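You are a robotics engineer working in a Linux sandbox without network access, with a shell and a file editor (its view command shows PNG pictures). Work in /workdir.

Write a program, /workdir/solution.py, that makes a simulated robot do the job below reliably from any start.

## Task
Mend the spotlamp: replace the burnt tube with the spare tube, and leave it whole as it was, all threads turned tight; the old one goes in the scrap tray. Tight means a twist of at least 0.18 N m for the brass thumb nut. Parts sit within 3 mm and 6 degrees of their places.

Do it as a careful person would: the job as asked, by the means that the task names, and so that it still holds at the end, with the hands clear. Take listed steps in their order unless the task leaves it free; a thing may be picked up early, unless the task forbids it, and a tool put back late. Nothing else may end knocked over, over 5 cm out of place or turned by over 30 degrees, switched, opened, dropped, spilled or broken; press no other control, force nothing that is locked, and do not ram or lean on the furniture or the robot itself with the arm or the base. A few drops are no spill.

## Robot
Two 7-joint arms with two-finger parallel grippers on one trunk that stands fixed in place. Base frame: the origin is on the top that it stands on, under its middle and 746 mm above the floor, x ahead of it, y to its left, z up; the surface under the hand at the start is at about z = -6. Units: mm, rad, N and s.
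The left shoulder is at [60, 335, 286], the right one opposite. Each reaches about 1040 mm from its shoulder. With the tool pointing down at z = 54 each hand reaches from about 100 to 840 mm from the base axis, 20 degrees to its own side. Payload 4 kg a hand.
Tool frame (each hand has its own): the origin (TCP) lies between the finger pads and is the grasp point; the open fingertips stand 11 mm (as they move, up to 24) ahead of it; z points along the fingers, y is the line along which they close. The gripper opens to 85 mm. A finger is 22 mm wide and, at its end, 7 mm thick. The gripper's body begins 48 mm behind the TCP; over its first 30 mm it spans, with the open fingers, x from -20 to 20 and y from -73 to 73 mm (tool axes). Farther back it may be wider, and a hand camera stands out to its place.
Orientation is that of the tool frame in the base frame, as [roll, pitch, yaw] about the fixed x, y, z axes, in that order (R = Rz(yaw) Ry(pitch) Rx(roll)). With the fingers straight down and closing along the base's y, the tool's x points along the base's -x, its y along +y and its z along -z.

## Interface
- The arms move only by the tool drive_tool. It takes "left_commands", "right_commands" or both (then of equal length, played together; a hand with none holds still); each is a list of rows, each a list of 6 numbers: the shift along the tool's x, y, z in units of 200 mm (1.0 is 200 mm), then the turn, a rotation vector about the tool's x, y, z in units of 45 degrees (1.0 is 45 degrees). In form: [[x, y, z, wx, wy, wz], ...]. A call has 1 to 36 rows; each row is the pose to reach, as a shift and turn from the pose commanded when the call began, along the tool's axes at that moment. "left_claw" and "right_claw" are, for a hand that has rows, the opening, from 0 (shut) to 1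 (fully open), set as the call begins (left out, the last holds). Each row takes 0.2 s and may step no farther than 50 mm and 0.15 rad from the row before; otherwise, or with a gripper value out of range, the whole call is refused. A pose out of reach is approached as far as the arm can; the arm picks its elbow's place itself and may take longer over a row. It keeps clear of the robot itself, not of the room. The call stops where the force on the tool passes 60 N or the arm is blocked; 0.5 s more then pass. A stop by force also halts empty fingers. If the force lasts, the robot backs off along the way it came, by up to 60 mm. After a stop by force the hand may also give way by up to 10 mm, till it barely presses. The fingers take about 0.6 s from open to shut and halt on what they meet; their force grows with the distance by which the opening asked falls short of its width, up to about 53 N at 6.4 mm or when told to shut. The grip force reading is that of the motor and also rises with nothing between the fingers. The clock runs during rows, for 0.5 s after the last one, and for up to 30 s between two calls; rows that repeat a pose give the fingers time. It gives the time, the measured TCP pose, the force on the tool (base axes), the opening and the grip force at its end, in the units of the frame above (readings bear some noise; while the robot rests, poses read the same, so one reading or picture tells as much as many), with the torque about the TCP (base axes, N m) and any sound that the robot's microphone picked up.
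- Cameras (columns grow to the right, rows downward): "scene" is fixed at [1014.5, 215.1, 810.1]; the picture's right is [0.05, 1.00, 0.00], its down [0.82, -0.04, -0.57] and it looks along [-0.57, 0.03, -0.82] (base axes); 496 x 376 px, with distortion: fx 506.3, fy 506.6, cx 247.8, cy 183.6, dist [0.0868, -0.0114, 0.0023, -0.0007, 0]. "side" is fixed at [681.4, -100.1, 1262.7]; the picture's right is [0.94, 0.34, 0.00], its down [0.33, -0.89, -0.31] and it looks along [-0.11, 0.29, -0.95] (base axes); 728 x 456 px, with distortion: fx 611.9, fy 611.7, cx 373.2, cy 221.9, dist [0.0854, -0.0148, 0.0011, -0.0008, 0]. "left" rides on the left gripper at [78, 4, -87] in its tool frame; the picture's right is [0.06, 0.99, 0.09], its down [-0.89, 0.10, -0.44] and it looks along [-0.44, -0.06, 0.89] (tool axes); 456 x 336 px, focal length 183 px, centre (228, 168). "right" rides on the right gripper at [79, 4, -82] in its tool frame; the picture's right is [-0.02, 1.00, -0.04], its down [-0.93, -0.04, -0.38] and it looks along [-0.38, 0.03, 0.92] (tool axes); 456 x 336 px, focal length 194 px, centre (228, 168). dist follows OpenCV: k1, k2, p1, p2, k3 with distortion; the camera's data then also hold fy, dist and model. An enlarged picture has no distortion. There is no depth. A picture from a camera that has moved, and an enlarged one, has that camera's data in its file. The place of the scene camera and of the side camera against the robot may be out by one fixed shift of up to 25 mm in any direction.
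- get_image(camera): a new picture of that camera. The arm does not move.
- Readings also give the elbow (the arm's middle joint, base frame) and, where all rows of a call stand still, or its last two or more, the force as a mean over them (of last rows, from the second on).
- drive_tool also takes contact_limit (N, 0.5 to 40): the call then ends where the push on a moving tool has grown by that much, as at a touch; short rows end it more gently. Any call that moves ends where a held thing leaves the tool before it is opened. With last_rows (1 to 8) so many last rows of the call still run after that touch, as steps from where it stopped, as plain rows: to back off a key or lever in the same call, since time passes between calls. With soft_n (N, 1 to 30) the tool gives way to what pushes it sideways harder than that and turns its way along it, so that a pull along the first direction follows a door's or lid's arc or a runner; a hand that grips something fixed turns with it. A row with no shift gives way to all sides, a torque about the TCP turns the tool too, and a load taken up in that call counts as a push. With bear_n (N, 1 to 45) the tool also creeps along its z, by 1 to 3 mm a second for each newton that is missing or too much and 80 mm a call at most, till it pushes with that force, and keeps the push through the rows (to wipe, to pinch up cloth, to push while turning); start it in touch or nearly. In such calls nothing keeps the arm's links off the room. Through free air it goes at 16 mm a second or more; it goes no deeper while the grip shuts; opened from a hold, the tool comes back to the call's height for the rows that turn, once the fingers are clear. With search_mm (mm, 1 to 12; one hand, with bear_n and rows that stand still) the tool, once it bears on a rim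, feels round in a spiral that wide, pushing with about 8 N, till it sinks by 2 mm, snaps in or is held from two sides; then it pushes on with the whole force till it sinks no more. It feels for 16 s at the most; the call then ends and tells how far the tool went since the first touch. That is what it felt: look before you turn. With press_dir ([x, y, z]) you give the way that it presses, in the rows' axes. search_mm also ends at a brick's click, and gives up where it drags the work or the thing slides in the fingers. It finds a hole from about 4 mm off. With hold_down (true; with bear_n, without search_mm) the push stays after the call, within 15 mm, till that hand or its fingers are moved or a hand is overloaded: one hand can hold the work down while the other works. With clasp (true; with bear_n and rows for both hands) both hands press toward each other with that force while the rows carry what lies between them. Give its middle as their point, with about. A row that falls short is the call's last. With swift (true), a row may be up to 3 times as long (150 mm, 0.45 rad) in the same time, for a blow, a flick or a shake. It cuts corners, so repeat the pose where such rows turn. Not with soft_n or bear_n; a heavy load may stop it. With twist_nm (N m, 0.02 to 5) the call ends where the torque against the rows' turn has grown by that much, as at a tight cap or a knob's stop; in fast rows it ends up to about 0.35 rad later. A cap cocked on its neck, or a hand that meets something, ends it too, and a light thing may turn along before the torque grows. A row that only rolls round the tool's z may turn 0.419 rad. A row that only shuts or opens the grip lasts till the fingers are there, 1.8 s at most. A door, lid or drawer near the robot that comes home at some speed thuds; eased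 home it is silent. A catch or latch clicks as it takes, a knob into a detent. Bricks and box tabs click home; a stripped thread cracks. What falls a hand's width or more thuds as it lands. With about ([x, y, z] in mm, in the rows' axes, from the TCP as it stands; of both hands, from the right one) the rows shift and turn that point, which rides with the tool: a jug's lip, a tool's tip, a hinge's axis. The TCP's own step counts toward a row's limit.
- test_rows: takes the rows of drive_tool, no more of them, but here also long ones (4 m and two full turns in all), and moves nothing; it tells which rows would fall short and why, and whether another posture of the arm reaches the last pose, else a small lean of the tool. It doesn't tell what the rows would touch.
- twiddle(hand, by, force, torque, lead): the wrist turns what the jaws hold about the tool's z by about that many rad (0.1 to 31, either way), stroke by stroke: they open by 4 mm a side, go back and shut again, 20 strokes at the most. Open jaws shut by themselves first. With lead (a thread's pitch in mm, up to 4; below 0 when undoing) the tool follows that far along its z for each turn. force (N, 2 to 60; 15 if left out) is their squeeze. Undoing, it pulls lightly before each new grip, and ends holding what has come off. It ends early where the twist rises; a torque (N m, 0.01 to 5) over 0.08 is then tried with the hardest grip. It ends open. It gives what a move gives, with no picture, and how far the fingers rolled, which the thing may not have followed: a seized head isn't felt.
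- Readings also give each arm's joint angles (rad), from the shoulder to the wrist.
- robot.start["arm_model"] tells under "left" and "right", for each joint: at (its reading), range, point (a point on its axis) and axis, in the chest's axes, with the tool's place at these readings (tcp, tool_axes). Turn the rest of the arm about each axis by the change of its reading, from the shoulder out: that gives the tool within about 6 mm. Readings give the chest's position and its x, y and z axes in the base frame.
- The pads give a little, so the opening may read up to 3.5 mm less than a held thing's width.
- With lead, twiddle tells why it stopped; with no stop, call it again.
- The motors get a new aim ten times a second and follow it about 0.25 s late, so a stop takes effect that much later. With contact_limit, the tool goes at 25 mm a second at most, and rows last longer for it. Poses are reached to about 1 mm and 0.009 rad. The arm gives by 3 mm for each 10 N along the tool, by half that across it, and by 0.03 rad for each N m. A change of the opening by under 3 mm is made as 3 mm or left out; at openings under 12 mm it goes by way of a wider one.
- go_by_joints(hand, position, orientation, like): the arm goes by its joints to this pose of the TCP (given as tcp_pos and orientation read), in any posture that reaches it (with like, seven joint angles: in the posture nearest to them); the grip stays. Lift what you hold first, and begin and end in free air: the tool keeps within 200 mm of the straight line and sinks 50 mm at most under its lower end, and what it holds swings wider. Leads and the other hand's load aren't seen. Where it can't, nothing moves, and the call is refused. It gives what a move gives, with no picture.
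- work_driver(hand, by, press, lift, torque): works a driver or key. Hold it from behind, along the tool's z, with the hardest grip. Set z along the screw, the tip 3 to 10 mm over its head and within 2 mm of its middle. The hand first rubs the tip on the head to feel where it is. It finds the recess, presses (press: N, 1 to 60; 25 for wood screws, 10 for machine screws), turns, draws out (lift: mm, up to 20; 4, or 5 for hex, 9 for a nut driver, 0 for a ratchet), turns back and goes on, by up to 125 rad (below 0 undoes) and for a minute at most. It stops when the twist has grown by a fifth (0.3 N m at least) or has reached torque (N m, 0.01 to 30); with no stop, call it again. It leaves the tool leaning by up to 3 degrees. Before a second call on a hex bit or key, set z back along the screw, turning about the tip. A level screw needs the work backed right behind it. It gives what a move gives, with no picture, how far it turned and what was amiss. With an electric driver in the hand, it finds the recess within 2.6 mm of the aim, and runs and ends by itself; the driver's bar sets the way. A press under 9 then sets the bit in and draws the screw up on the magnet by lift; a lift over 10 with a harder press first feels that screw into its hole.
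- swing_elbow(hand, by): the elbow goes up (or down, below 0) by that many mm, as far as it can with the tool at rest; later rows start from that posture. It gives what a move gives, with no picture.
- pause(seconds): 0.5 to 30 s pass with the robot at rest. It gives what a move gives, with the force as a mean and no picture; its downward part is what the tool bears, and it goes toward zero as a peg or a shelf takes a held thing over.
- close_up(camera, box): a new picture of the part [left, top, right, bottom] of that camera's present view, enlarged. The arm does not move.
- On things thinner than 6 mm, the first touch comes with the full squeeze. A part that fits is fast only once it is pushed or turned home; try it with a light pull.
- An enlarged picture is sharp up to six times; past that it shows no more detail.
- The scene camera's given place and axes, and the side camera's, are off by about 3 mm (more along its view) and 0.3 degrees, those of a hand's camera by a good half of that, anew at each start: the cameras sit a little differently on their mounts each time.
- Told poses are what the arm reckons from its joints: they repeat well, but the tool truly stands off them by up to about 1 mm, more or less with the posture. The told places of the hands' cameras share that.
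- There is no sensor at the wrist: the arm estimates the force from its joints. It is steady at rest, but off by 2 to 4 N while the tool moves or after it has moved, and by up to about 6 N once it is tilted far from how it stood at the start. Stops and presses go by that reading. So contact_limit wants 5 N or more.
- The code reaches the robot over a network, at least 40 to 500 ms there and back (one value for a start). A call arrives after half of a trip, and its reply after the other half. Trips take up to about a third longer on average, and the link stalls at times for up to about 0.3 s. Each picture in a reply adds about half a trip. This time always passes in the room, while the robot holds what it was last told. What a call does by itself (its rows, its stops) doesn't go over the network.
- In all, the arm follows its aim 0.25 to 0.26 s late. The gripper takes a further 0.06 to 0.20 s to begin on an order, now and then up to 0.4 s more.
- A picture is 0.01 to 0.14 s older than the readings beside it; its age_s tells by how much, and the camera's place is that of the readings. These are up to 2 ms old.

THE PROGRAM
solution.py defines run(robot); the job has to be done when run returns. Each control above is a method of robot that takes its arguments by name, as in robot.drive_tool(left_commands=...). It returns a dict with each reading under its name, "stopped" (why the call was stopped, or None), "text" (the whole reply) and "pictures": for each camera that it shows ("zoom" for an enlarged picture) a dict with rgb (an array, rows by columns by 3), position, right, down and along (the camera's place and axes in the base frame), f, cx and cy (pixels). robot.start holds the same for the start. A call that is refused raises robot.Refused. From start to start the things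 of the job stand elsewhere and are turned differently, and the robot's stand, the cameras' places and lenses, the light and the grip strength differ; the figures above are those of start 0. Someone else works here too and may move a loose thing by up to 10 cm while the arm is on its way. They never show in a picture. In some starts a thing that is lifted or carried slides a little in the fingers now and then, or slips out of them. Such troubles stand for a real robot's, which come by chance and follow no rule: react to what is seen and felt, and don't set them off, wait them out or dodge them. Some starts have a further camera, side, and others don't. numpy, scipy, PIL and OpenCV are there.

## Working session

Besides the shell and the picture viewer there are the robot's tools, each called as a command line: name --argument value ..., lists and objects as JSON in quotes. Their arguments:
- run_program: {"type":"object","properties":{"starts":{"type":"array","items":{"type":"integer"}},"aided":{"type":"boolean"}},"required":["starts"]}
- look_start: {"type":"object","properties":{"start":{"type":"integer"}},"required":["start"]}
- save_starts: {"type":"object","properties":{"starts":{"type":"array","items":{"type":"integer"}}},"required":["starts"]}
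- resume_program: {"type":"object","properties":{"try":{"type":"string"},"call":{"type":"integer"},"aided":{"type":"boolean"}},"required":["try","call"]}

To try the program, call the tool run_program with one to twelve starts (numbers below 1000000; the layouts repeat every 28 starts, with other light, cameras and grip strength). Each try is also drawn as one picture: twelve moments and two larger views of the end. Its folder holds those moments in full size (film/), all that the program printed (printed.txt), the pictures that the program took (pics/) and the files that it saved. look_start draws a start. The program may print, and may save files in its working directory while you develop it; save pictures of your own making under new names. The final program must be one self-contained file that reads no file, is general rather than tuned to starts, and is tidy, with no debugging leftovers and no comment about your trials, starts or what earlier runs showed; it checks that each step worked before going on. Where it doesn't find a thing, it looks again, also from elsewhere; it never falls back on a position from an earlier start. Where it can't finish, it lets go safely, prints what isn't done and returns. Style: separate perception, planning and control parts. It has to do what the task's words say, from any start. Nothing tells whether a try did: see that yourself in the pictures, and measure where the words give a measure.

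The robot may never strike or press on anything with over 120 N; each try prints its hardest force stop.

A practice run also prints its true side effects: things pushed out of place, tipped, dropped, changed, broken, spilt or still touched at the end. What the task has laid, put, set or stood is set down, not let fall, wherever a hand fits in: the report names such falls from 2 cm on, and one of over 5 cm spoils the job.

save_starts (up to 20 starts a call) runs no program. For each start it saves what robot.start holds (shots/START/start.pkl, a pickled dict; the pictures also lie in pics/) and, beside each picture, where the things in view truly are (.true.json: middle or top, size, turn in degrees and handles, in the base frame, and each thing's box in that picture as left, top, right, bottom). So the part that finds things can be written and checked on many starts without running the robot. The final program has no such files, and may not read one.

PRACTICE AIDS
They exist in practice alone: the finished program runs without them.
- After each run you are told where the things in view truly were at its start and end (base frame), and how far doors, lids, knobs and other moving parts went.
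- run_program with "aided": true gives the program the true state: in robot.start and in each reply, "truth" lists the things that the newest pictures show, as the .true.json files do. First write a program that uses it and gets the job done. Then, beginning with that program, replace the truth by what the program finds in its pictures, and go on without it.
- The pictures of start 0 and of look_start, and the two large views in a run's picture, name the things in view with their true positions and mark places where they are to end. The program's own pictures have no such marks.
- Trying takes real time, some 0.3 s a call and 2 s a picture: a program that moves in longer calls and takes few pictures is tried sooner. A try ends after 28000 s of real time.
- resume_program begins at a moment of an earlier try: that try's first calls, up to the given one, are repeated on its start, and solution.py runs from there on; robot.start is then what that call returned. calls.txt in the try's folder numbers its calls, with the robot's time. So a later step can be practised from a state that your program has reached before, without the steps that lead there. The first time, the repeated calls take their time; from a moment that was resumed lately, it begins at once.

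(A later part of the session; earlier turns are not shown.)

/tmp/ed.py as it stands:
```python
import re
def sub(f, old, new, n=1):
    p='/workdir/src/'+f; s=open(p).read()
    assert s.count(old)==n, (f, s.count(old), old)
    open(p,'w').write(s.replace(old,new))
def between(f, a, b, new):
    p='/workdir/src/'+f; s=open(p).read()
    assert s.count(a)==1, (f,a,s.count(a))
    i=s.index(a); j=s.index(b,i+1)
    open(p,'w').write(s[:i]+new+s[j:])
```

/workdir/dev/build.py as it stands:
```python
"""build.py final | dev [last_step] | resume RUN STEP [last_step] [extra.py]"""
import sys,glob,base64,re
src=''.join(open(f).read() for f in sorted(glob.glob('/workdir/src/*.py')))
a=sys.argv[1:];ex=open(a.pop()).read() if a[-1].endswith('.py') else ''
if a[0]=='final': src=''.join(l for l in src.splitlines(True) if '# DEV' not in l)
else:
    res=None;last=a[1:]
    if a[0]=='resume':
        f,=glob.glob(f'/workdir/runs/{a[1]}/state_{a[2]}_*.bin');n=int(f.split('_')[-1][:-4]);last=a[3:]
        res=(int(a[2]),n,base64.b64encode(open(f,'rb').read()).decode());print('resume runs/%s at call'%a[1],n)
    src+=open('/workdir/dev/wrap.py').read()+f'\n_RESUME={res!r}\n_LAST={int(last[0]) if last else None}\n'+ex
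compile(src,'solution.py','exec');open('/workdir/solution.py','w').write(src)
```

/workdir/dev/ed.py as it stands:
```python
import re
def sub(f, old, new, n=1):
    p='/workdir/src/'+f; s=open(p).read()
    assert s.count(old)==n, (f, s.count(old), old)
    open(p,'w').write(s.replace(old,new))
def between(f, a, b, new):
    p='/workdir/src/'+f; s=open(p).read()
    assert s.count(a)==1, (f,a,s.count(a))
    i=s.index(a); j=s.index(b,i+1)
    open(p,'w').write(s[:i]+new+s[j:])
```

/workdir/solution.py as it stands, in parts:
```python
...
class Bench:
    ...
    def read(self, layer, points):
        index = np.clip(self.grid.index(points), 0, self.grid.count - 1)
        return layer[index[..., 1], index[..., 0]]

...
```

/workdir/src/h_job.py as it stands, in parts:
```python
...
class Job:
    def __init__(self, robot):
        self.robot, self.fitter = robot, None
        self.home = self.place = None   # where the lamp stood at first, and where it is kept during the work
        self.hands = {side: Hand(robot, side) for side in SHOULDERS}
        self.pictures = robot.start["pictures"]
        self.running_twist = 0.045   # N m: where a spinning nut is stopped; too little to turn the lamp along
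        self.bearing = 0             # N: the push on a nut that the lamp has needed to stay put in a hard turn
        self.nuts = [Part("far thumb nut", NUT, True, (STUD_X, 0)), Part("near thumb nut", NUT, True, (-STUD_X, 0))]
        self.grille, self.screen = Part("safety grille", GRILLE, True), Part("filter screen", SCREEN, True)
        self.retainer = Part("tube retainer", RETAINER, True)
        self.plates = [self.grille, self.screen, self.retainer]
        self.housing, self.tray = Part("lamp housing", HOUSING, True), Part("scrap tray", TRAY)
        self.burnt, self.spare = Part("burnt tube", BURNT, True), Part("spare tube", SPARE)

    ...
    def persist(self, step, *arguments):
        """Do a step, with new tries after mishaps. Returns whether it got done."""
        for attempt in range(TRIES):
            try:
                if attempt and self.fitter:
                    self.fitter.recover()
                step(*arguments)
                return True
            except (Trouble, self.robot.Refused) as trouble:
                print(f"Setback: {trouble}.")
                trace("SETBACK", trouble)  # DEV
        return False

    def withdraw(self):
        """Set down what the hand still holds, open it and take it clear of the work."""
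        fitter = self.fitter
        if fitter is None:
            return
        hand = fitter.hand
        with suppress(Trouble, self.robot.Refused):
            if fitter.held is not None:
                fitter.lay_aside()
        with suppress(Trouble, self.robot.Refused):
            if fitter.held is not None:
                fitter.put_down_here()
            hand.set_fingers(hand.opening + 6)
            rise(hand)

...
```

```bash
cd /workdir && python3 - <<'E'
exec(open('dev/ed.py').read())
sub('h_job.py','''            except (Trouble, self.robot.Refused) as trouble:
''','''            except self.mishaps as trouble:
''')
sub('h_job.py','with suppress(Trouble, self.robot.Refused):','with suppress(*self.mishaps):',2)
sub('h_job.py','''        self.home = self.place = None ''','''        self.mishaps = Trouble, robot.Refused, ValueError, IndexError   # the last two: nothing to fit in a picture
        self.home = self.place = None ''')
E
python3 dev/build.py final && awk 'length>120{print FILENAME": "FNR": "length}' solution.py; python3 -c "import solution"; cp -r src dev/src_039; md5sum solution.py
```

```text
01f08ed9c56903eeca74c5b5eb833895  solution.py
```

run_program --starts '[100,101,102,103,104,105,106,107,108,109,110,111]' --aided false

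```text
start 100: the program ran to its end; ended at 1752 s after 473 calls; force stops 0; side effects: none; picture: runs/039_start100/film.png
truly, at the start (base frame, mm): lamp housing middle [435.0, 294.0, 34.0], turned 19.0 degrees; tube middle [445.0, 264.0, 33.0], turned 19.0 degrees; spare tube middle [758.0, 428.0, 1.0], turned -133.0 degrees; tube middle [424.0, 324.0, 33.0], turned 19.0 degrees; tube retainer middle [435.0, 294.0, 48.0], turned 19.0 degrees; filter screen middle [435.0, 294.0, 64.0], turned 19.0 degrees; safety grille middle [435.0, 294.0, 73.0], turned 19.0 degrees; brass thumb nut middle [352.0, 265.0, 71.0], turned 19.0 degrees; brass thumb nut middle [517.0, 323.0, 72.0], turned 91.0 degrees; burnt tube middle [435.0, 294.0, 33.0], turned 19.0 degrees; scrap top [528.0, 515.0, -3.0], turned 47.0 degrees; scrap tray middle [528.0, 515.0, 7.0], turned 47.0 degrees; spotlamp leaflet middle [286.0, 552.0, 127.0], turned 52.0 degrees; tube rest middle [662.0, 418.0, 3.0], turned 55.0 degrees
truly, at the end (base frame, mm): lamp housing middle [435.0, 295.0, 34.0], turned 19.0 degrees; tube middle [446.0, 265.0, 33.0], turned 19.0 degrees; spare tube middle [436.0, 295.0, 33.0], turned -161.0 degrees; tube middle [425.0, 326.0, 33.0], turned 19.0 degrees; tube retainer middle [435.0, 296.0, 48.0], turned 19.0 degrees; filter screen middle [435.0, 295.0, 64.0], turned 19.0 degrees; safety grille middle [434.0, 295.0, 73.0], turned 19.0 degrees; brass thumb nut middle [352.0, 267.0, 71.0], turned -130.0 degrees; brass thumb nut middle [517.0, 324.0, 71.0], turned -133.0 degrees; burnt tube middle [530.0, 514.0, 4.0], turned -43.0 degrees; scrap top [528.0, 515.0, -3.0], turned 47.0 degrees; spotlamp leaflet middle [286.0, 552.0,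 127.0], turned 52.0 degrees; scrap tray middle [528.0, 515.0, 7.0], turned 47.0 degrees; tube rest middle [662.0, 418.0, 3.0], turned 55.0 degrees
The spotlamp is mended.

start 101: the program ran to its end; ended at 1542 s after 457 calls; force stops 0; side effects: none; picture: runs/039_start101/film.png
truly, at the start (base frame, mm): lamp housing middle [550.0, -249.0, 36.0], turned -5.0 degrees; tube middle [547.0, -283.0, 34.0], turned -5.0 degrees; spare tube middle [773.0, -313.0, 14.0], turned 12.0 degrees; tube middle [553.0, -216.0, 34.0], turned -5.0 degrees; tube retainer middle [550.0, -249.0, 50.0], turned -5.0 degrees; filter screen middle [550.0, -249.0, 68.0], turned -5.0 degrees; safety grille middle [550.0, -249.0, 77.0], turned -5.0 degrees; brass thumb nut middle [458.0, -241.0, 77.0], turned 11.0 degrees; brass thumb nut middle [642.0, -258.0, 75.0], turned -5.0 degrees; burnt tube middle [550.0, -249.0, 34.0], turned -5.0 degrees; scrap top [806.0, -129.0, -4.0], turned 81.0 degrees; spotlamp leaflet middle [656.0, 96.0, 128.0], turned 6.0 degrees; ointment mill leaflet middle [494.0, 316.0, 128.0], turned -170.0 degrees
truly, at the end (base frame, mm): lamp housing middle [550.0, -249.0, 36.0], turned -5.0 degrees; tube middle [547.0, -284.0, 34.0], turned -5.0 degrees; spare tube middle [551.0, -250.0, 34.0], turned -5.0 degrees; tube middle [553.0, -216.0, 34.0], turned -5.0 degrees; tube retainer middle [549.0, -250.0, 51.0], turned -6.0 degrees; filter screen middle [551.0, -249.0, 69.0], turned -5.0 degrees; safety grille middle [551.0, -249.0, 78.0], turned -5.0 degrees; brass thumb nut middle [458.0, -241.0, 77.0], turned -81.0 degrees; brass thumb nut middle [642.0, -258.0, 75.0], turned -156.0 degrees; burnt tube middle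 [805.0, -135.0, 4.0], turned -10.0 degrees; scrap top [805.0, -130.0, -4.0], turned 81.0 degrees; gear guard middle [138.0, 500.0, 52.0], turned 15.0 degrees; outlet chute middle [272.0, 664.0, 29.0], turned -80.0 degrees; ointment mill leaflet middle [494.0, 316.0, 128.0], turned -170.0 degrees; mill frame middle [442.0, 598.0, 59.0], turned -170.0 degrees; tube rest middle [773.0, -312.0, 3.0], turned 12.0 degrees
The spotlamp is mended.

start 102: the program ran to its end; ended at 1751 s after 453 calls; force stops 0; side effects: none; picture: runs/039_start102/film.png
truly, at the start (base frame, mm): lamp housing middle [416.0, 345.0, 32.0], turned 2.0 degrees; tube middle [417.0, 313.0, 31.0], turned 2.0 degrees; spare tube middle [650.0, 564.0, -1.0], turned 123.0 degrees; tube middle [415.0, 376.0, 31.0], turned 2.0 degrees; tube retainer middle [416.0, 345.0, 45.0], turned 2.0 degrees; filter screen middle [416.0, 345.0, 62.0], turned 2.0 degrees; safety grille middle [416.0, 345.0, 70.0], turned 2.0 degrees; brass thumb nut middle [330.0, 341.0, 69.0], turned 2.0 degrees; brass thumb nut middle [502.0, 348.0, 69.0], turned 2.0 degrees; burnt tube middle [416.0, 345.0, 31.0], turned 2.0 degrees; scrap top [537.0, 480.0, -4.0], turned 57.0 degrees; spotlamp leaflet middle [276.0, 562.0, 117.0], turned 55.0 degrees; scrap tray middle [537.0, 480.0, 6.0], turned 57.0 degrees
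truly, at the end (base frame, mm): lamp housing middle [412.0, 344.0, 32.0], turned 2.0 degrees; tube middle [414.0, 313.0, 31.0], turned 2.0 degrees; spare tube middle [413.0, 344.0, 31.0], turned -178.0 degrees; tube middle [412.0, 376.0, 31.0], turned 2.0 degrees; tube retainer middle [412.0, 345.0, 45.0], turned 2.0 degrees; filter screen middle [412.0, 344.0, 62.0], turned 3.0 degrees; safety grille middle [412.0, 344.0, 70.0], turned 2.0 degrees; brass thumb nut middle [326.0, 341.0, 69.0], turned -152.0 degrees; brass thumb nut middle [498.0, 347.0, 69.0], turned -171.0 degrees; burnt tube middle [538.0, 480.0, 3.0], turned -33.0 degrees; scrap top [537.0, 480.0, -4.0], turned 57.0 degrees; spotlamp leaflet middle [278.0, 558.0, 117.0], turned 55.0 degrees; scrap tray middle [537.0, 480.0, 6.0], turned 57.0 degrees
The spotlamp is mended.

start 103: the program ran to its end; ended at 1744 s after 498 calls; force stops 0; side effects: none; picture: runs/039_start103/film.png
truly, at the start (base frame, mm): lamp housing middle [655.0, 34.0, 40.0], turned 31.0 degrees; tube middle [672.0, 5.0, 39.0], turned 31.0 degrees; spare tube middle [827.0, 235.0, 5.0], turned -133.0 degrees; tube middle [638.0, 63.0, 39.0], turned 31.0 degrees; tube retainer middle [655.0, 34.0, 54.0], turned 31.0 degrees; filter screen middle [655.0, 34.0, 72.0], turned 31.0 degrees; safety grille middle [655.0, 34.0, 81.0], turned 31.0 degrees; brass thumb nut middle [576.0, -13.0, 80.0], turned 166.0 degrees; brass thumb nut middle [734.0, 81.0, 80.0], turned -159.0 degrees; burnt tube middle [655.0, 34.0, 39.0], turned 31.0 degrees; scrap top [681.0, 319.0, 1.0], turned -86.0 degrees; spotlamp leaflet middle [487.0, 422.0, 122.0], turned 44.0 degrees; ointment mill leaflet middle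 [269.0, 531.0, 122.0], turned -142.0 degrees
truly, at the end (base frame, mm): lamp housing middle [651.0, 38.0, 40.0], turned 34.0 degrees; tube middle [669.0, 10.0, 39.0], turned 34.0 degrees; spare tube middle [650.0, 38.0, 39.0], turned -146.0 degrees; tube middle [632.0, 65.0, 39.0], turned 34.0 degrees; tube retainer middle [652.0, 37.0, 54.0], turned 34.0 degrees; filter screen middle [651.0, 39.0, 72.0], turned 34.0 degrees; safety grille middle [651.0, 37.0, 80.0], turned 34.0 degrees; brass thumb nut middle [575.0, -13.0, 79.0], turned -159.0 degrees; brass thumb nut middle [727.0, 88.0, 79.0], turned -177.0 degrees; burnt tube middle [682.0, 319.0, 9.0], turned 4.0 degrees; scrap top [681.0, 319.0, 1.0], turned -86.0 degrees
The spotlamp is mended.

start 104: the program ran to its end; ended at 486 s after 329 calls; force stops 0; side effects: none; picture: runs/039_start104/film.png
truly, at the start (base frame, mm): lamp housing middle [515.0, -217.0, 33.0], turned -16.0 degrees; tube middle [506.0, -249.0, 32.0], turned -16.0 degrees; spare tube middle [744.0, -395.0, 3.0], turned -156.0 degrees; tube middle [524.0, -185.0, 32.0], turned -16.0 degrees; tube retainer middle [515.0, -217.0, 47.0], turned -16.0 degrees; filter screen middle [515.0, -217.0, 65.0], turned -16.0 degrees; safety grille middle [515.0, -217.0, 74.0], turned -16.0 degrees; brass thumb nut middle [428.0, -192.0, 72.0], turned -16.0 degrees; brass thumb nut middle [603.0, -242.0, 72.0], turned -16.0 degrees; burnt tube middle [515.0, -217.0, 32.0], turned -16.0 degrees; scrap top [770.0, -218.0, -5.0], turned 124.0 degrees; spotlamp leaflet middle [530.0, 0.0, 132.0], turned 3.0 degrees; ointment mill leaflet middle [481.0, 272.0, 132.0], turned -175.0 degrees
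truly, at the end (base frame, mm): lamp housing middle [515.0, -217.0, 33.0], turned -16.0 degrees; tube middle [506.0, -249.0, 32.0], turned -16.0 degrees; spare tube middle [744.0, -395.0, 3.0], turned -156.0 degrees; tube middle [524.0, -185.0, 32.0], turned -16.0 degrees; tube retainer middle [515.0, -217.0, 47.0], turned -16.0 degrees; filter screen middle [515.0, -217.0, 65.0], turned -16.0 degrees; safety grille middle [515.0, -217.0, 74.0], turned -16.0 degrees; brass thumb nut middle [428.0, -192.0, 72.0], turned -16.0 degrees; brass thumb nut middle [603.0, -242.0, 72.0], turned -16.0 degrees; burnt tube middle [515.0, -217.0, 32.0], turned -16.0 degrees; scrap top [770.0, -218.0, -5.0], turned 124.0 degrees; gear guard middle [213.0, 467.0, 50.0], turned -175.0 degrees; spotlamp leaflet middle [530.0, 0.0, 132.0], turned 3.0 degrees; gear guard middle [154.0, 435.0, 50.0], turned 18.0 degrees; outlet chute middle [293.0, 639.0, 26.0], turned -85.0 degrees; hopper middle [177.0, 631.0, 11.0], turned -175.0 degrees
Setback: the spare tube is not to be found.
Setback: the spare tube is not to be found.
Setback: the spare tube is not to be found.
Setback: the spare tube is not to be found.
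Setback: the spare tube is not to be found.
Not done: find the lamp, the spare tube and the scrap tray; take off the far thumb nut; take off the near thumb nut; take off the safety grille; take off the filter screen; take off the tube retainer; put the burnt tube in the scrap tray; fit the spare tube; put back the tube retainer; put back the filter screen; put back the safety grille; screw the far thumb nut tight; screw the near thumb nut tight; leave the lamp where it stood.

start 105: the program ran to its end; ended at 1124 s after 393 calls; force stops 0; side effects: none; picture: runs/039_start105/film.png
truly, at the start (base frame, mm): lamp housing middle [399.0, 367.0, 40.0], turned 60.0 degrees; tube middle [428.0, 351.0, 39.0], turned 60.0 degrees; spare tube middle [643.0, 470.0, 19.0], turned -118.0 degrees; tube middle [371.0, 384.0, 39.0], turned 60.0 degrees; tube retainer middle [399.0, 367.0, 54.0], turned 60.0 degrees; filter screen middle [399.0, 367.0, 72.0], turned 60.0 degrees; safety grille middle [399.0, 367.0, 80.0], turned 60.0 degrees; brass thumb nut middle [355.0, 289.0, 78.0], turned 60.0 degrees; brass thumb nut middle [443.0, 446.0, 78.0], turned 60.0 degrees; burnt tube middle [399.0, 367.0, 39.0], turned 60.0 degrees; scrap top [527.0, 601.0, 2.0], turned -98.0 degrees; scrap tray middle [527.0, 601.0, 13.0], turned -98.0 degrees; spotlamp leaflet middle [241.0, 595.0, 121.0], turned 48.0 degrees; tube rest middle [643.0, 470.0, 8.0], turned 62.0 degrees
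truly, at the end (base frame, mm): lamp housing middle [399.0, 367.0, 40.0], turned 60.0 degrees; tube middle [428.0, 351.0, 39.0], turned 60.0 degrees; spare tube middle [643.0, 470.0, 19.0], turned -118.0 degrees; tube middle [371.0, 383.0, 39.0], turned 60.0 degrees; tube retainer middle [399.0, 367.0, 54.0], turned 60.0 degrees; filter screen middle [400.0, 368.0, 72.0], turned 61.0 degrees; safety grille middle [351.0, 252.0, 50.0], turned -29.0 degrees; brass thumb nut middle [563.0, 363.0, 6.0], turned -67.0 degrees; brass thumb nut middle [530.0, 306.0, 6.0], turned -170.0 degrees; burnt tube middle [400.0, 367.0, 39.0], turned 60.0 degrees; scrap top [527.0, 601.0, 2.0], turned -98.0 degrees; spotlamp leaflet middle [241.0, 595.0, 121.0], turned 48.0 degrees
Setback: stopped in row 9 (left hand): the held thing left the tool; the commanded pose is now the measured one.
Setback: the safety grille is not to be found.
Setback: the safety grille is not to be found.
Setback: the safety grille is not to be found.
Setback: the safety grille is not to be found.
Not done: take off the safety grille; take off the filter screen; take off the tube retainer; put the burnt tube in the scrap tray; fit the spare tube; put back the tube retainer; put back the filter screen; put back the safety grille; screw the far thumb nut tight; screw the near thumb nut tight; leave the lamp where it stood.

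start 106: the program ran to its end; ended at 1513 s after 466 calls; force stops 0; side effects: none; picture: runs/039_start106/film.png
truly, at the start (base frame, mm): lamp housing middle [661.0, 153.0, 34.0], turned 31.0 degrees; tube middle [677.0, 125.0, 33.0], turned 31.0 degrees; spare tube middle [812.0, 272.0, 1.0], turned -141.0 degrees; tube middle [645.0, 179.0, 33.0], turned 31.0 degrees; tube retainer middle [661.0, 153.0, 47.0], turned 31.0 degrees; filter screen middle [661.0, 153.0, 64.0], turned 31.0 degrees; safety grille middle [661.0, 153.0, 72.0], turned 31.0 degrees; brass thumb nut middle [587.0, 108.0, 72.0], turned 155.0 degrees; brass thumb nut middle [735.0, 197.0, 70.0], turned 31.0 degrees; burnt tube middle [661.0, 152.0, 33.0], turned 31.0 degrees; scrap top [748.0, 419.0, -3.0], turned -174.0 degrees; spotlamp leaflet middle [435.0, 431.0, 129.0], turned 42.0 degrees; ointment mill leaflet middle [245.0, 575.0, 129.0], turned -138.0 degrees
truly, at the end (base frame, mm): lamp housing middle [661.0, 152.0, 34.0], turned 31.0 degrees; tube middle [676.0, 125.0, 33.0], turned 31.0 degrees; spare tube middle [660.0, 152.0, 33.0], turned -149.0 degrees; tube middle [645.0, 180.0, 33.0], turned 31.0 degrees; tube retainer middle [661.0, 152.0, 47.0], turned 31.0 degrees; filter screen middle [661.0, 153.0, 64.0], turned 30.0 degrees; safety grille middle [661.0, 153.0, 72.0], turned 31.0 degrees; brass thumb nut middle [586.0, 108.0, 70.0], turned 27.0 degrees; brass thumb nut middle [735.0, 196.0, 70.0], turned -78.0 degrees; burnt tube middle [748.0, 420.0, 4.0], turned -84.0 degrees; scrap top [749.0, 420.0, -3.0], turned -174.0 degrees
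The spotlamp is mended.

start 107: the program ran to its end; ended at 1781 s after 495 calls; force stops 0; side effects: none; picture: runs/039_start107/film.png
truly, at the start (base frame, mm): lamp housing middle [513.0, 246.0, 40.0], turned 67.0 degrees; tube middle [543.0, 234.0, 39.0], turned 67.0 degrees; spare tube middle [612.0, 344.0, 7.0], turned -53.0 degrees; tube middle [484.0, 259.0, 39.0], turned 67.0 degrees; tube retainer middle [513.0, 246.0, 53.0], turned 67.0 degrees; filter screen middle [513.0, 246.0, 70.0], turned 67.0 degrees; safety grille middle [513.0, 246.0, 79.0], turned 67.0 degrees; brass thumb nut middle [480.0, 166.0, 77.0], turned 67.0 degrees; brass thumb nut middle [547.0, 326.0, 78.0], turned 88.0 degrees; burnt tube middle [513.0, 246.0, 39.0], turned 67.0 degrees; scrap top [660.0, 502.0, 3.0], turned 68.0 degrees; spotlamp leaflet middle [405.0, 570.0, 136.0], turned 43.0 degrees; ointment mill leaflet middle [182.0, 675.0, 136.0], turned -137.0 degrees; scrap tray middle [660.0, 502.0, 13.0], turned 68.0 degrees
truly, at the end (base frame, mm): lamp housing middle [513.0, 247.0, 40.0], turned 67.0 degrees; tube middle [542.0, 234.0, 39.0], turned 67.0 degrees; spare tube middle [513.0, 247.0, 39.0], turned 67.0 degrees; tube middle [484.0, 259.0, 39.0], turned 67.0 degrees; tube retainer middle [513.0, 248.0, 53.0], turned 67.0 degrees; filter screen middle [514.0, 247.0, 70.0], turned 67.0 degrees; safety grille middle [513.0, 247.0, 78.0], turned 67.0 degrees; brass thumb nut middle [479.0, 167.0, 77.0], turned -101.0 degrees; brass thumb nut middle [547.0, 326.0, 77.0], turned 163.0 degrees; burnt tube middle [660.0, 502.0, 10.0], turned -22.0 degrees; scrap top [660.0, 503.0, 3.0], turned 68.0 degrees
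Setback: the safety grille has left the fingers.
Setback: the far thumb nut has left the fingers.
The spotlamp is mended.

start 108: the program ran to its end; ended at 1544 s after 452 calls; force stops 0; side effects: none; picture: runs/039_start108/film.png
truly, at the start (base frame, mm): lamp housing middle [516.0, 190.0, 32.0], turned 57.0 degrees; tube middle [543.0, 172.0, 31.0], turned 57.0 degrees; spare tube middle [810.0, 218.0, -1.0], turned 47.0 degrees; tube middle [489.0, 207.0, 31.0], turned 57.0 degrees; tube retainer middle [516.0, 190.0, 46.0], turned 57.0 degrees; filter screen middle [516.0, 190.0, 63.0], turned 57.0 degrees; safety grille middle [516.0, 190.0, 71.0], turned 57.0 degrees; brass thumb nut middle [468.0, 117.0, 70.0], turned 103.0 degrees; brass thumb nut middle [564.0, 263.0, 71.0], turned 149.0 degrees; burnt tube middle [516.0, 190.0, 31.0], turned 57.0 degrees; scrap top [663.0, 360.0, -5.0], turned -11.0 degrees; spotlamp leaflet middle [494.0, 536.0, 130.0], turned 42.0 degrees; scrap tray middle [663.0, 360.0, 5.0], turned -11.0 degrees; ointment mill leaflet middle [250.0, 642.0, 130.0], turned -140.0 degrees
truly, at the end (base frame, mm): lamp housing middle [516.0, 189.0, 32.0], turned 56.0 degrees; tube middle [542.0, 171.0, 31.0], turned 56.0 degrees; spare tube middle [516.0, 190.0, 31.0], turned 56.0 degrees; tube middle [490.0, 208.0, 31.0], turned 56.0 degrees; tube retainer middle [516.0, 190.0, 46.0], turned 55.0 degrees; filter screen middle [517.0, 189.0, 63.0], turned 56.0 degrees; safety grille middle [517.0, 190.0, 71.0], turned 56.0 degrees; brass thumb nut middle [467.0, 117.0, 69.0], turned -54.0 degrees; brass thumb nut middle [565.0, 262.0, 69.0], turned -8.0 degrees; burnt tube middle [663.0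, 361.0, 2.0], turned 79.0 degrees; scrap top [663.0, 360.0, -5.0], turned -11.0 degrees
The spotlamp is mended.

start 109: the program ran to its end; ended at 1535 s after 425 calls; force stops 0; side effects: none; picture: runs/039_start109/film.png
truly, at the start (base frame, mm): lamp housing middle [506.0, 390.0, 42.0], turned 56.0 degrees; tube middle [533.0, 371.0, 41.0], turned 56.0 degrees; spare tube middle [746.0, 394.0, 7.0], turned -117.0 degrees; tube middle [478.0, 409.0, 41.0], turned 56.0 degrees; tube retainer middle [506.0, 390.0, 56.0], turned 56.0 degrees; filter screen middle [506.0, 390.0, 74.0], turned 56.0 degrees; safety grille middle [506.0, 390.0, 83.0], turned 56.0 degrees; brass thumb nut middle [454.0, 315.0, 82.0], turned 87.0 degrees; brass thumb nut middle [557.0, 465.0, 82.0], turned 119.0 degrees; burnt tube middle [506.0, 390.0, 41.0], turned 56.0 degrees; scrap top [634.0, 592.0, 3.0], turned 43.0 degrees; spotlamp leaflet middle [280.0, 556.0, 128.0], turned 47.0 degrees; scrap tray middle [634.0, 592.0, 14.0], turned 43.0 degrees; tube rest middle [698.0, 446.0, 9.0], turned 52.0 degrees
truly, at the end (base frame, mm): lamp housing middle [502.0, 391.0, 42.0], turned 54.0 degrees; tube middle [529.0, 371.0, 41.0], turned 54.0 degrees; spare tube middle [502.0, 392.0, 41.0], turned -126.0 degrees; tube middle [474.0, 411.0, 41.0], turned 54.0 degrees; tube retainer middle [502.0, 391.0, 56.0], turned 54.0 degrees; filter screen middle [503.0, 392.0, 74.0], turned 54.0 degrees; safety grille middle [502.0, 392.0, 83.0], turned 53.0 degrees; brass thumb nut middle [448.0, 318.0, 81.0], turned -14.0 degrees; brass thumb nut middle [556.0, 465.0, 81.0], turned -9.0 degrees; burnt tube middle [634.0, 591.0, 11.0], turned -47.0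 degrees; scrap top [634.0, 592.0, 3.0], turned 43.0 degrees; spotlamp leaflet middle [280.0, 556.0, 128.0], turned 47.0 degrees; tube rest middle [698.0, 446.0, 9.0], turned 52.0 degrees; scrap tray middle [634.0, 592.0, 14.0], turned 43.0 degrees
Setback: the near thumb nut is no longer where it was.
The spotlamp is mended.

start 110: the program ran to its end; ended at 1745 s after 486 calls; force stops 0; side effects: none; picture: runs/039_start110/film.png
truly, at the start (base frame, mm): lamp housing middle [603.0, 260.0, 39.0], turned 59.0 degrees; tube middle [632.0, 243.0, 38.0], turned 59.0 degrees; spare tube middle [907.0, 248.0, 4.0], turned 37.0 degrees; tube middle [574.0, 277.0, 38.0], turned 59.0 degrees; tube retainer middle [603.0, 260.0, 53.0], turned 59.0 degrees; filter screen middle [603.0, 260.0, 71.0], turned 59.0 degrees; safety grille middle [603.0, 260.0, 80.0], turned 59.0 degrees; brass thumb nut middle [556.0, 181.0, 78.0], turned -85.0 degrees; brass thumb nut middle [649.0, 339.0, 80.0], turned 59.0 degrees; burnt tube middle [603.0, 260.0, 38.0], turned 59.0 degrees; scrap top [792.0, 399.0, 0.0], turned 137.0 degrees; spotlamp leaflet middle [441.0, 452.0, 127.0], turned 41.0 degrees; ointment mill leaflet middle [260.0, 605.0, 127.0], turned -140.0 degrees
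truly, at the end (base frame, mm): lamp housing middle [603.0, 260.0, 39.0], turned 59.0 degrees; tube middle [632.0, 243.0, 38.0], turned 59.0 degrees; spare tube middle [602.0, 261.0, 38.0], turned 59.0 degrees; tube middle [573.0, 278.0, 38.0], turned 59.0 degrees; tube retainer middle [603.0, 260.0, 53.0], turned 59.0 degrees; filter screen middle [603.0, 259.0, 71.0], turned 59.0 degrees; safety grille middle [602.0, 260.0, 80.0], turned 59.0 degrees; brass thumb nut middle [556.0, 181.0, 78.0], turned 128.0 degrees; brass thumb nut middle [649.0, 339.0, 78.0], turned -88.0 degrees; burnt tube middle [793.0, 399.0, 8.0], turned 46.0 degrees; scrap top [792.0, 399.0, 0.0], turned 137.0 degrees; spotlamp leaflet middle [441.0, 452.0, 127.0], turned 41.0 degrees; scrap tray middle [792.0, 399.0, 11.0], turned 137.0 degrees
The spotlamp is mended.

start 111: the program ran to its end; ended at 1445 s after 427 calls; force stops 0; side effects: none; picture: runs/039_start111/film.png
truly, at the start (base frame, mm): lamp housing middle [504.0, 178.0, 35.0], turned 2.0 degrees; tube middle [505.0, 146.0, 34.0], turned 2.0 degrees; spare tube middle [833.0, 177.0, 1.0], turned -74.0 degrees; tube middle [503.0, 210.0, 34.0], turned 2.0 degrees; tube retainer middle [504.0, 178.0, 48.0], turned 2.0 degrees; filter screen middle [504.0, 178.0, 65.0], turned 2.0 degrees; safety grille middle [504.0, 178.0, 74.0], turned 2.0 degrees; brass thumb nut middle [416.0, 175.0, 72.0], turned 155.0 degrees; brass thumb nut middle [592.0, 181.0, 73.0], turned 13.0 degrees; burnt tube middle [504.0, 178.0, 34.0], turned 2.0 degrees; scrap top [758.0, 305.0, -3.0], turned -61.0 degrees; spotlamp leaflet middle [508.0, 431.0, 122.0], turned 32.0 degrees; ointment mill leaflet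 middle [264.0, 551.0, 122.0], turned -144.0 degrees; scrap tray middle [758.0, 305.0, 8.0], turned -61.0 degrees
truly, at the end (base frame, mm): lamp housing middle [498.0, 178.0, 35.0], turned 0.0 degrees; tube middle [499.0, 146.0, 34.0], turned 0.0 degrees; spare tube middle [500.0, 178.0, 34.0], turned 0.0 degrees; tube middle [500.0, 210.0, 34.0], turned -1.0 degrees; tube retainer middle [499.0, 178.0, 48.0], turned 0.0 degrees; filter screen middle [499.0, 178.0, 65.0], turned 0.0 degrees; safety grille middle [498.0, 179.0, 74.0], turned 0.0 degrees; brass thumb nut middle [411.0, 178.0, 72.0], turned -44.0 degrees; brass thumb nut middle [586.0, 178.0, 72.0], turned -73.0 degrees; burnt tube middle [758.0, 305.0, 5.0], turned 29.0 degrees; scrap top [758.0, 305.0, -3.0], turned -61.0 degrees; spotlamp leaflet middle [508.0, 431.0, 122.0], turned 32.0 degrees
The spotlamp is mended.
```

View /workdir/runs/039_start104/film.png

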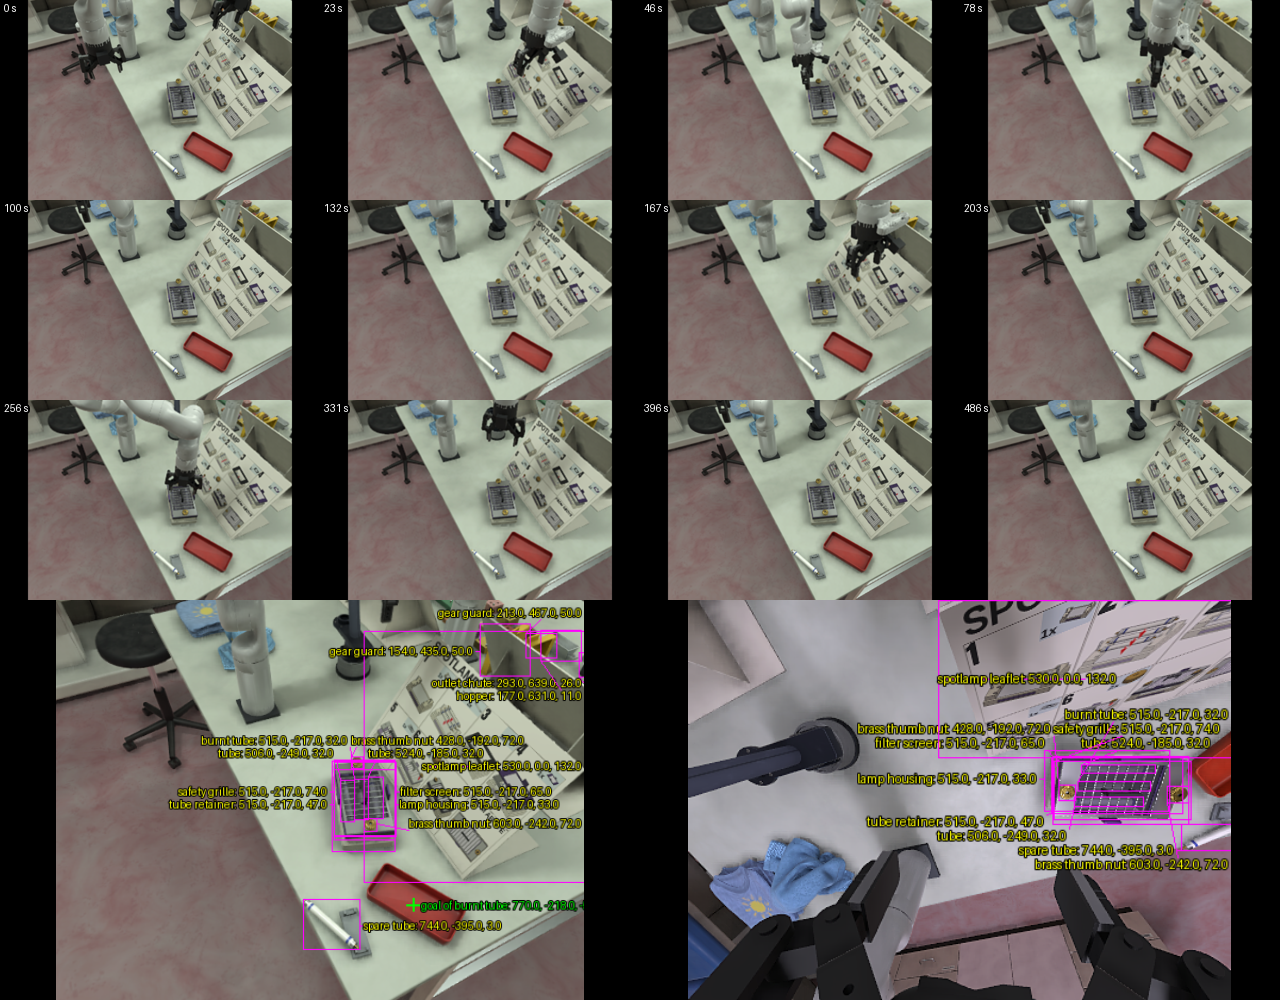

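View /workdir/runs/039_start105/film.png

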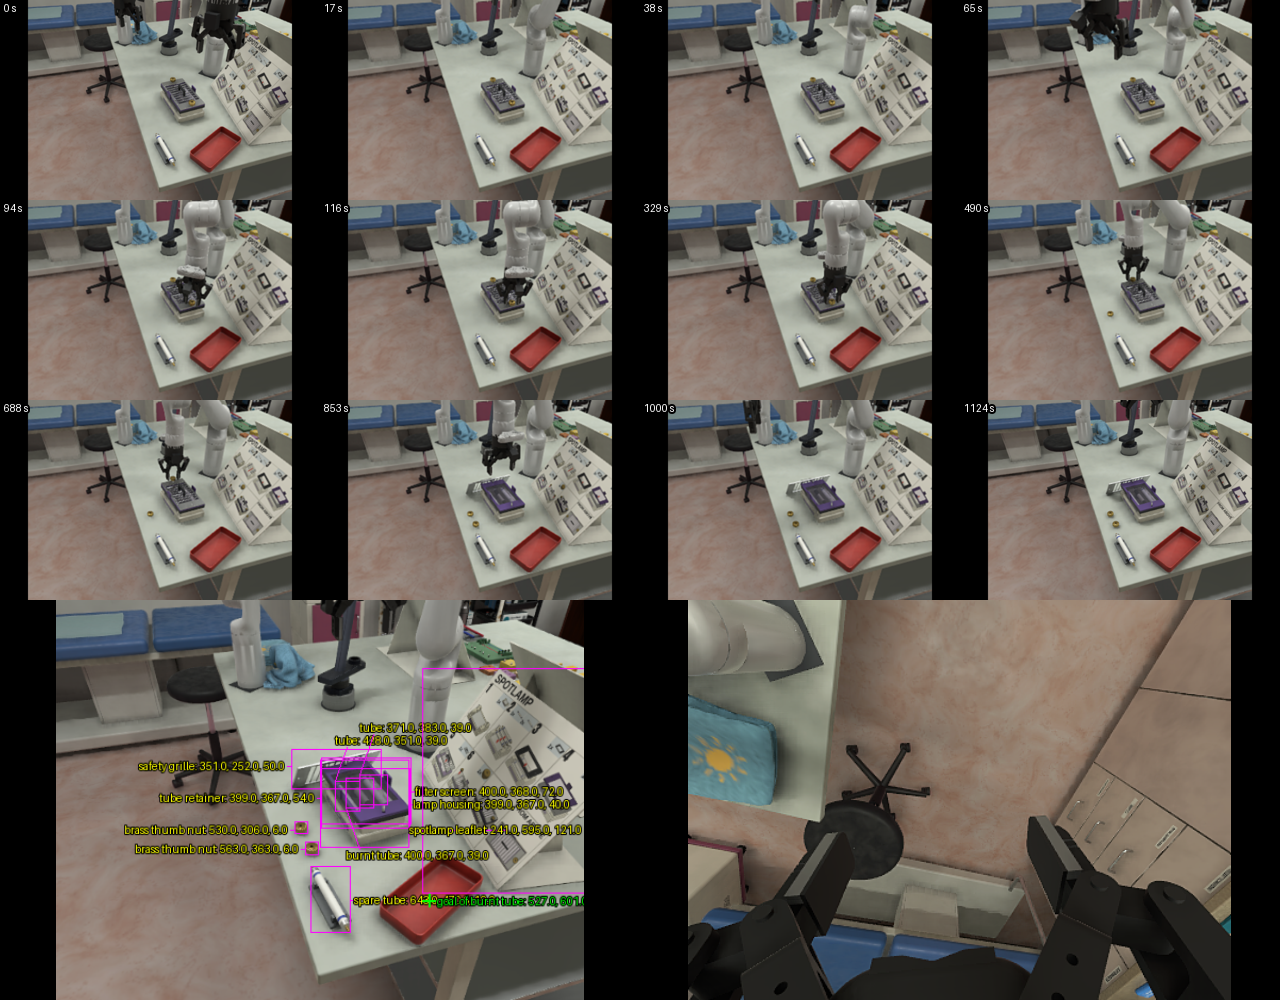

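```bash
cd /workdir && ls runs/039_start104 runs/039_start104/pics | head -30; ls runs/039_start104/pics | wc -l; sed -n 38,70p runs/039_start104/calls.txt | cut -c1-170; grep -n -B6 -A3 "left the tool" runs/039_start105/calls.txt | cut -c1-250
```

```text
runs/039_start104:
calls.txt
film
film.png
pics
printed.txt
solution.py

runs/039_start104/pics:
000_left.json
000_left.png
000_right.json
000_right.png
000_scene.json
000_scene.png
000_side.json
000_side.png
006_zoom.json
006_zoom.png
007_right.json
007_right.png
010_right.json
010_right.png
013_right.json
013_right.png
015_right.json
015_right.png
018_right.json
018_right.png
020_right.json
384
38 56.6 s close_up
39 63.0 s drive_tool
40 63.3 s close_up
41 63.8 s close_up
42 64.2 s close_up
43 64.7 s close_up
44 70.2 s drive_tool
45 70.5 s close_up
46 71.0 s close_up
47 71.4 s close_up
48 71.8 s close_up
49 77.9 s drive_tool
50 81.1 s drive_tool
51 81.4 s close_up
52 81.8 s close_up
53 82.2 s close_up
54 82.7 s close_up
55 87.0 s drive_tool
56 87.3 s close_up
57 87.8 s close_up
58 88.2 s close_up
59 88.6 s close_up
60 90.9 s drive_tool
61 92.7 s drive_tool
62 93.7 s drive_tool
63 95.0 s drive_tool
64 96.4 s drive_tool
65 99.6 s drive_tool
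66 100.1 s get_image
67 100.5 s get_image
68 101.7 s drive_tool
69 103.1 s drive_tool
70 104.5 s drive_tool
```

```bash
cd /workdir && python3 - <<'E'
import cv2,numpy as np
def wide(run,n): 
    t=[cv2.imread(f'runs/{run}/pics/{n+i:03d}_zoom.png') for i in range(4)]
    return np.vstack([np.hstack(t[:2]),np.hstack(t[2:])])
r='039_start104'
im=np.vstack([np.hstack([wide(r,40),wide(r,45)]),np.hstack([wide(r,51),wide(r,56)])])
cv2.imwrite('view/a.png',cv2.resize(im,None,fx=.8,fy=.8,interpolation=cv2.INTER_AREA))
E
sed -n 125,175p runs/039_start105/calls.txt | tr '\n' ';'
```

```text
125 726.0 s drive_tool;126 727.4 s drive_tool;127 729.2 s drive_tool;128 731.8 s drive_tool;129 731.8 s close_up;130 732.0 s close_up;131 733.3 s drive_tool;132 733.4 s close_up;133 733.5 s close_up;134 735.8 s drive_tool;135 737.4 s drive_tool;136 739.0 s drive_tool;137 741.3 s drive_tool;138 742.7 s drive_tool;139 744.4 s drive_tool;140 746.2 s drive_tool;141 746.3 s close_up;142 746.4 s close_up;143 750.5 s drive_tool;144 750.5 s close_up;145 750.6 s close_up;146 750.8 s close_up;147 750.9 s close_up;148 754.9 s drive_tool;149 755.0 s close_up;150 755.1 s close_up;151 760.0 s drive_tool;152 760.1 s close_up;153 760.2 s close_up;154 767.1 s drive_tool;155 767.2 s close_up;156 767.3 s close_up;157 767.5 s close_up;158 767.6 s close_up;159 774.1 s drive_tool;160 774.2 s close_up;161 774.4 s close_up;162 778.7 s drive_tool;163 778.8 s close_up;164 778.9 s close_up;165 786.2 s drive_tool;166 786.3 s close_up;167 786.4 s close_up;168 786.5 s close_up;169 786.6 s close_up;170 792.5 s drive_tool;171 792.6 s close_up;172 792.7 s close_up;173 792.8 s close_up;174 793.0 s close_up;175 798.7 s drive_tool;[ WARN:0@0.010] global loadsave.cpp:275 findDecoder imread_('runs/039_start104/pics/041_zoom.png'):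 can't open/read file: check file path/integrity
[ WARN:0@0.010] global loadsave.cpp:275 findDecoder imread_('runs/039_start104/pics/042_zoom.png'): can't open/read file: check file path/integrity
Traceback (most recent call last):
  File "<stdin>", line 6, in <module>
  File "<stdin>", line 4, in wide
ValueError: all the input arrays must have same number of dimensions, but the array at index 0 has 3 dimension(s) and the array at index 1 has 1 dimension(s)
```

View /workdir/view/a.png

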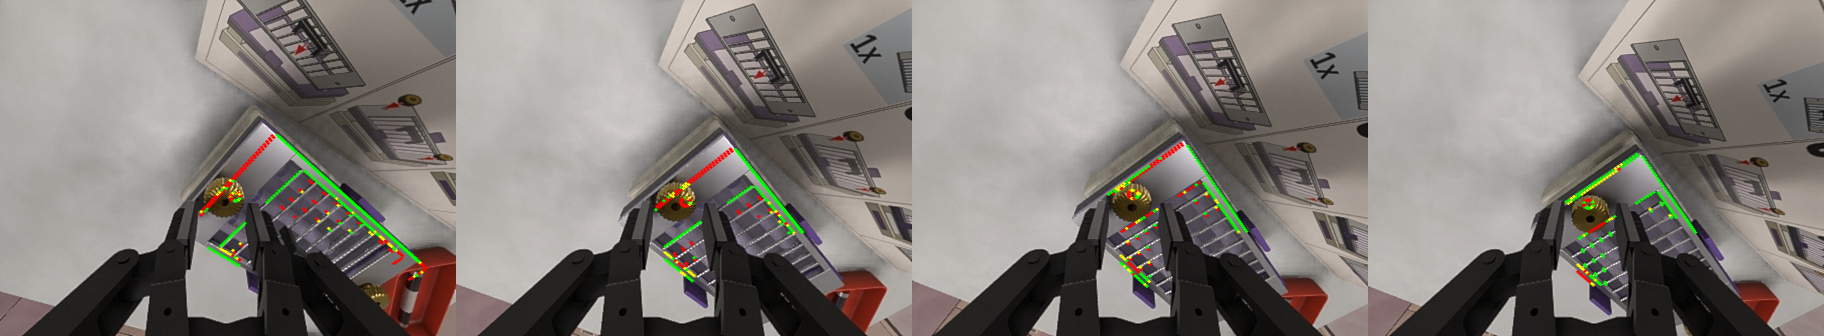

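```bash
cd /workdir && ls runs/039_start104/pics | grep png | tr '\n' ' ' | sed 's/_zoom.png//g' | cut -c1-900; echo; ls runs/039_start105/pics | grep png | tr '\n' ' ' | sed 's/_zoom.png//g'| cut -c1-1200; cat dev/lib2.py; python3 dev/build.py dev 4
```

```text
000_left.png 000_right.png 000_scene.png 000_side.png 006 007_right.png 010_right.png 013_right.png 015_right.png 018_right.png 020_right.png 023_right.png 025_right.png 027_right.png 030_right.png 031 035 036 039 040 043 044 046 048 051 052 053 054 057 058 059 060 064 065 066 067 070 071 072 073 082_scene.png 083_side.png 090 091_right.png 094_right.png 096_right.png 098_right.png 101_right.png 103_right.png 105_right.png 108_right.png 110_right.png 112_right.png 113 117 118 121 122 124 125 128 129 131 132 133 134 137 138 139 140 144 145 146 147 149 150 152 153 161_scene.png 162_side.png 167 168_right.png 170_right.png 173_right.png 175_right.png 177_right.png 179_right.png 182_right.png 184_right.png 186_right.png 188_right.png 189 193 194 196 197 199 200 203 204 206 207 208 209 211 212 214 215 217 218 219 220 222 223 224 225 233_scene.png 234_side.png 239 240_right.png 242_right.png 2

000_left.png 000_right.png 000_scene.png 000_side.png 006 007_left.png 010_left.png 012_left.png 015_left.png 017_left.png 019_left.png 022_left.png 024_left.png 026_left.png 028_left.png 030 035 036 039 040 042 043 046 047 050 051 052 053 055 056 059 060 061 062 064 067 068 070 072 078_left.png 079_left.png 084_left.png 089_left.png 093_left.png 109 110 113 119 121 123 126 144 145 148 155 156 158 159 167 168 170 171 172 173 175 176 178 179 182 183 184 185 187 188 190 191 193 194 195 196 198 199 200 201 203 204 206 207 210 211 212 213 215 216 217 218 220 221 223 224 226 227 231 232 234 235 236 237 239 240 243 244 246 247 249 250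 251 252 254 255 257 258 260 261 262 263 265 266 267 268 270 271 274 275 277 278 279 280 282 283 284 285 287 288 290 291 293 294 298 299 301 302 303 304 306 307 310 311 313 314 315 316 318 319 321 322 324 325 327 328 330 331 332 333 335 336 337 338 340 341 344 345 346 347 349 350 352 353 354 355 357 358 360 361 365 366 368 369 370 371 373 374 376 377 380 381 382 383 385 386 388 389 391 392 393 394 396 397 398 399 401 402 404 405 406 407 409 410 412 413 414 415 418 419 421 422 424 425 
exec(open('/workdir/dev/lib.py').read())
def fits(run):
    F,P=pickle.load(open(glob.glob(f'/workdir/runs/{run}/fits.pkl')[0],'rb'))
    def pic(n): return dict(P[n],rgb=cv2.imdecode(P[n]['rgb'],1)[:,:,::-1].copy())
    def view(n,mount,tool,w,light,wide=False):
        p=pic(n)
        if wide: p=dict(pic(n-3),rgb=np.vstack([np.hstack([pic(n-3)['rgb'],pic(n-2)['rgb']]),np.hstack([pic(n-1)['rgb'],p['rgb']])]))
        return View(p,mount,tool and Pose(*tool),w,light)
    def get(i):
        n,tag,name,g,f,s,vs=F[i];return globals()[name],Pose(*g),Pose(*f),s,[view(*v) for v in vs]
    return F,P,get,view
def show(run,idx,cols=4,k=1):
    F,P,get,_=fits(run);ims=[]
    for i in idx:
        kind,g,f,s,V=get(i);ims+=[overlay(getattr(kind,'shape',kind),f,s,v,k) for v in V]
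    sheet(ims,cols)
if __name__=='__main__' and len(sys.argv)>2 and sys.argv[0].endswith('lib2.py'): show(sys.argv[1],list(map(int,sys.argv[2:])))
def all_views(run,mount=None,light=None):
    """every picture of a run as a View with its tool pose (from the log); stitched ones under their last call"""
    import re
    F,P,get,view=fits(run);T={}
    for l in open(glob.glob(f'/workdir/runs/{run}/log.txt')[0]):
        m=re.match(r'(\d+) \w+ [lr] .* t [\d.]+ (\[.*?\]) h(\S+) \[(.*?)\] F .* w (\S+) g',l)
        if m: T[int(m[1])]=((vec(*eval(m[2])),tool_axes(np.radians(float(m[3])),np.radians([*map(float,m[4].split()),0]))),float(m[5]))
    out={}
    for n in P:
        k=max([t for t in T if t<n],default=None)
        if k is None: continue
        wide=all(n-j in P and abs(P[n-j]['f']-P[n]['f'])<.01 for j in range(4)) and P[n]['cx']<1
        v=view(n,mount,T[k][0],T[k][1],light,wide);v.kind='wide' if wide else 'plain' if abs(P[n]['cx']-228)<.01 and P[n]['f']<230 else 'zoom';out[n]=v
    return out
def state(run,step):
    import zlib,io
    class U(pickle.Unpickler):
        def persistent_load(s,i): return None if i=='robot' else globals()[i]
    f=sorted(glob.glob(f'/workdir/runs/{run}/state_{step}_*.bin'))[0]
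    return U(io.BytesIO(zlib.decompress(open(f,'rb').read()))).load()
def true_things(s):
    import json
    return {t['name']:t for f in glob.glob(f'/workdir/shots/{s if s<40 else s%28}/pics/*.true.json') for t in (lambda j: j if isinstance(j,list) else j['things'])(json.load(open(f)))}
def bench_map(b,lamp,places,s,k=3,paths=()):
    im=np.repeat(np.repeat(np.where(b.low[...,None],(200,200,200),(90,90,90)).astype(np.uint8),k,0),k,1).copy()
    px=lambda p:np.round((np.asarray(p)[...,:2]-b.grid.origin)/b.grid.cell*k).astype(np.int32)
    for p in sorted(b.tall.data,key=lambda p:p[2]): cv2.circle(im,tuple(map(int,px(p))),1,(int(np.clip(p[2],0,255)),0,int(255-np.clip(p[2],0,255))),-1)
    rect=lambda pose,h,c:cv2.polylines(im,[px(pose(np.array([(1,1,0),(1,-1,0),(-1,-1,0),(-1,1,0)])*vec(*h,0)))],True,c,1)
    for n,t in true_things(s).items():
        if len(t['size'])>2 and t['size'][2]>45 and 'lamp h' not in n: rect(level(t['centre'],np.radians(t['yaw'])),np.array(t['size'][:2])/2,(255,255,0))
    for kind,pose in [(HOUSING,lamp)]+list(places): rect(pose,np.multiply(kind.half,b.scale),(0,120,0))
    for path in paths: cv2.polylines(im,[px([p.p for p in path])],False,(0,0,0),1)
    for p in (*SHOULDERS.values(),vec(0,0,0)): cv2.circle(im,tuple(map(int,px(p))),20,(0,0,0),2)
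    a,c=px(vec(-20,lamp.p[1]-480,0)),px(vec(940,lamp.p[1]+480,0))
    return cv2.resize(im[max(a[1],0):c[1],max(a[0],0):c[0]][::-1],(600,600),interpolation=cv2.INTER_AREA)
```

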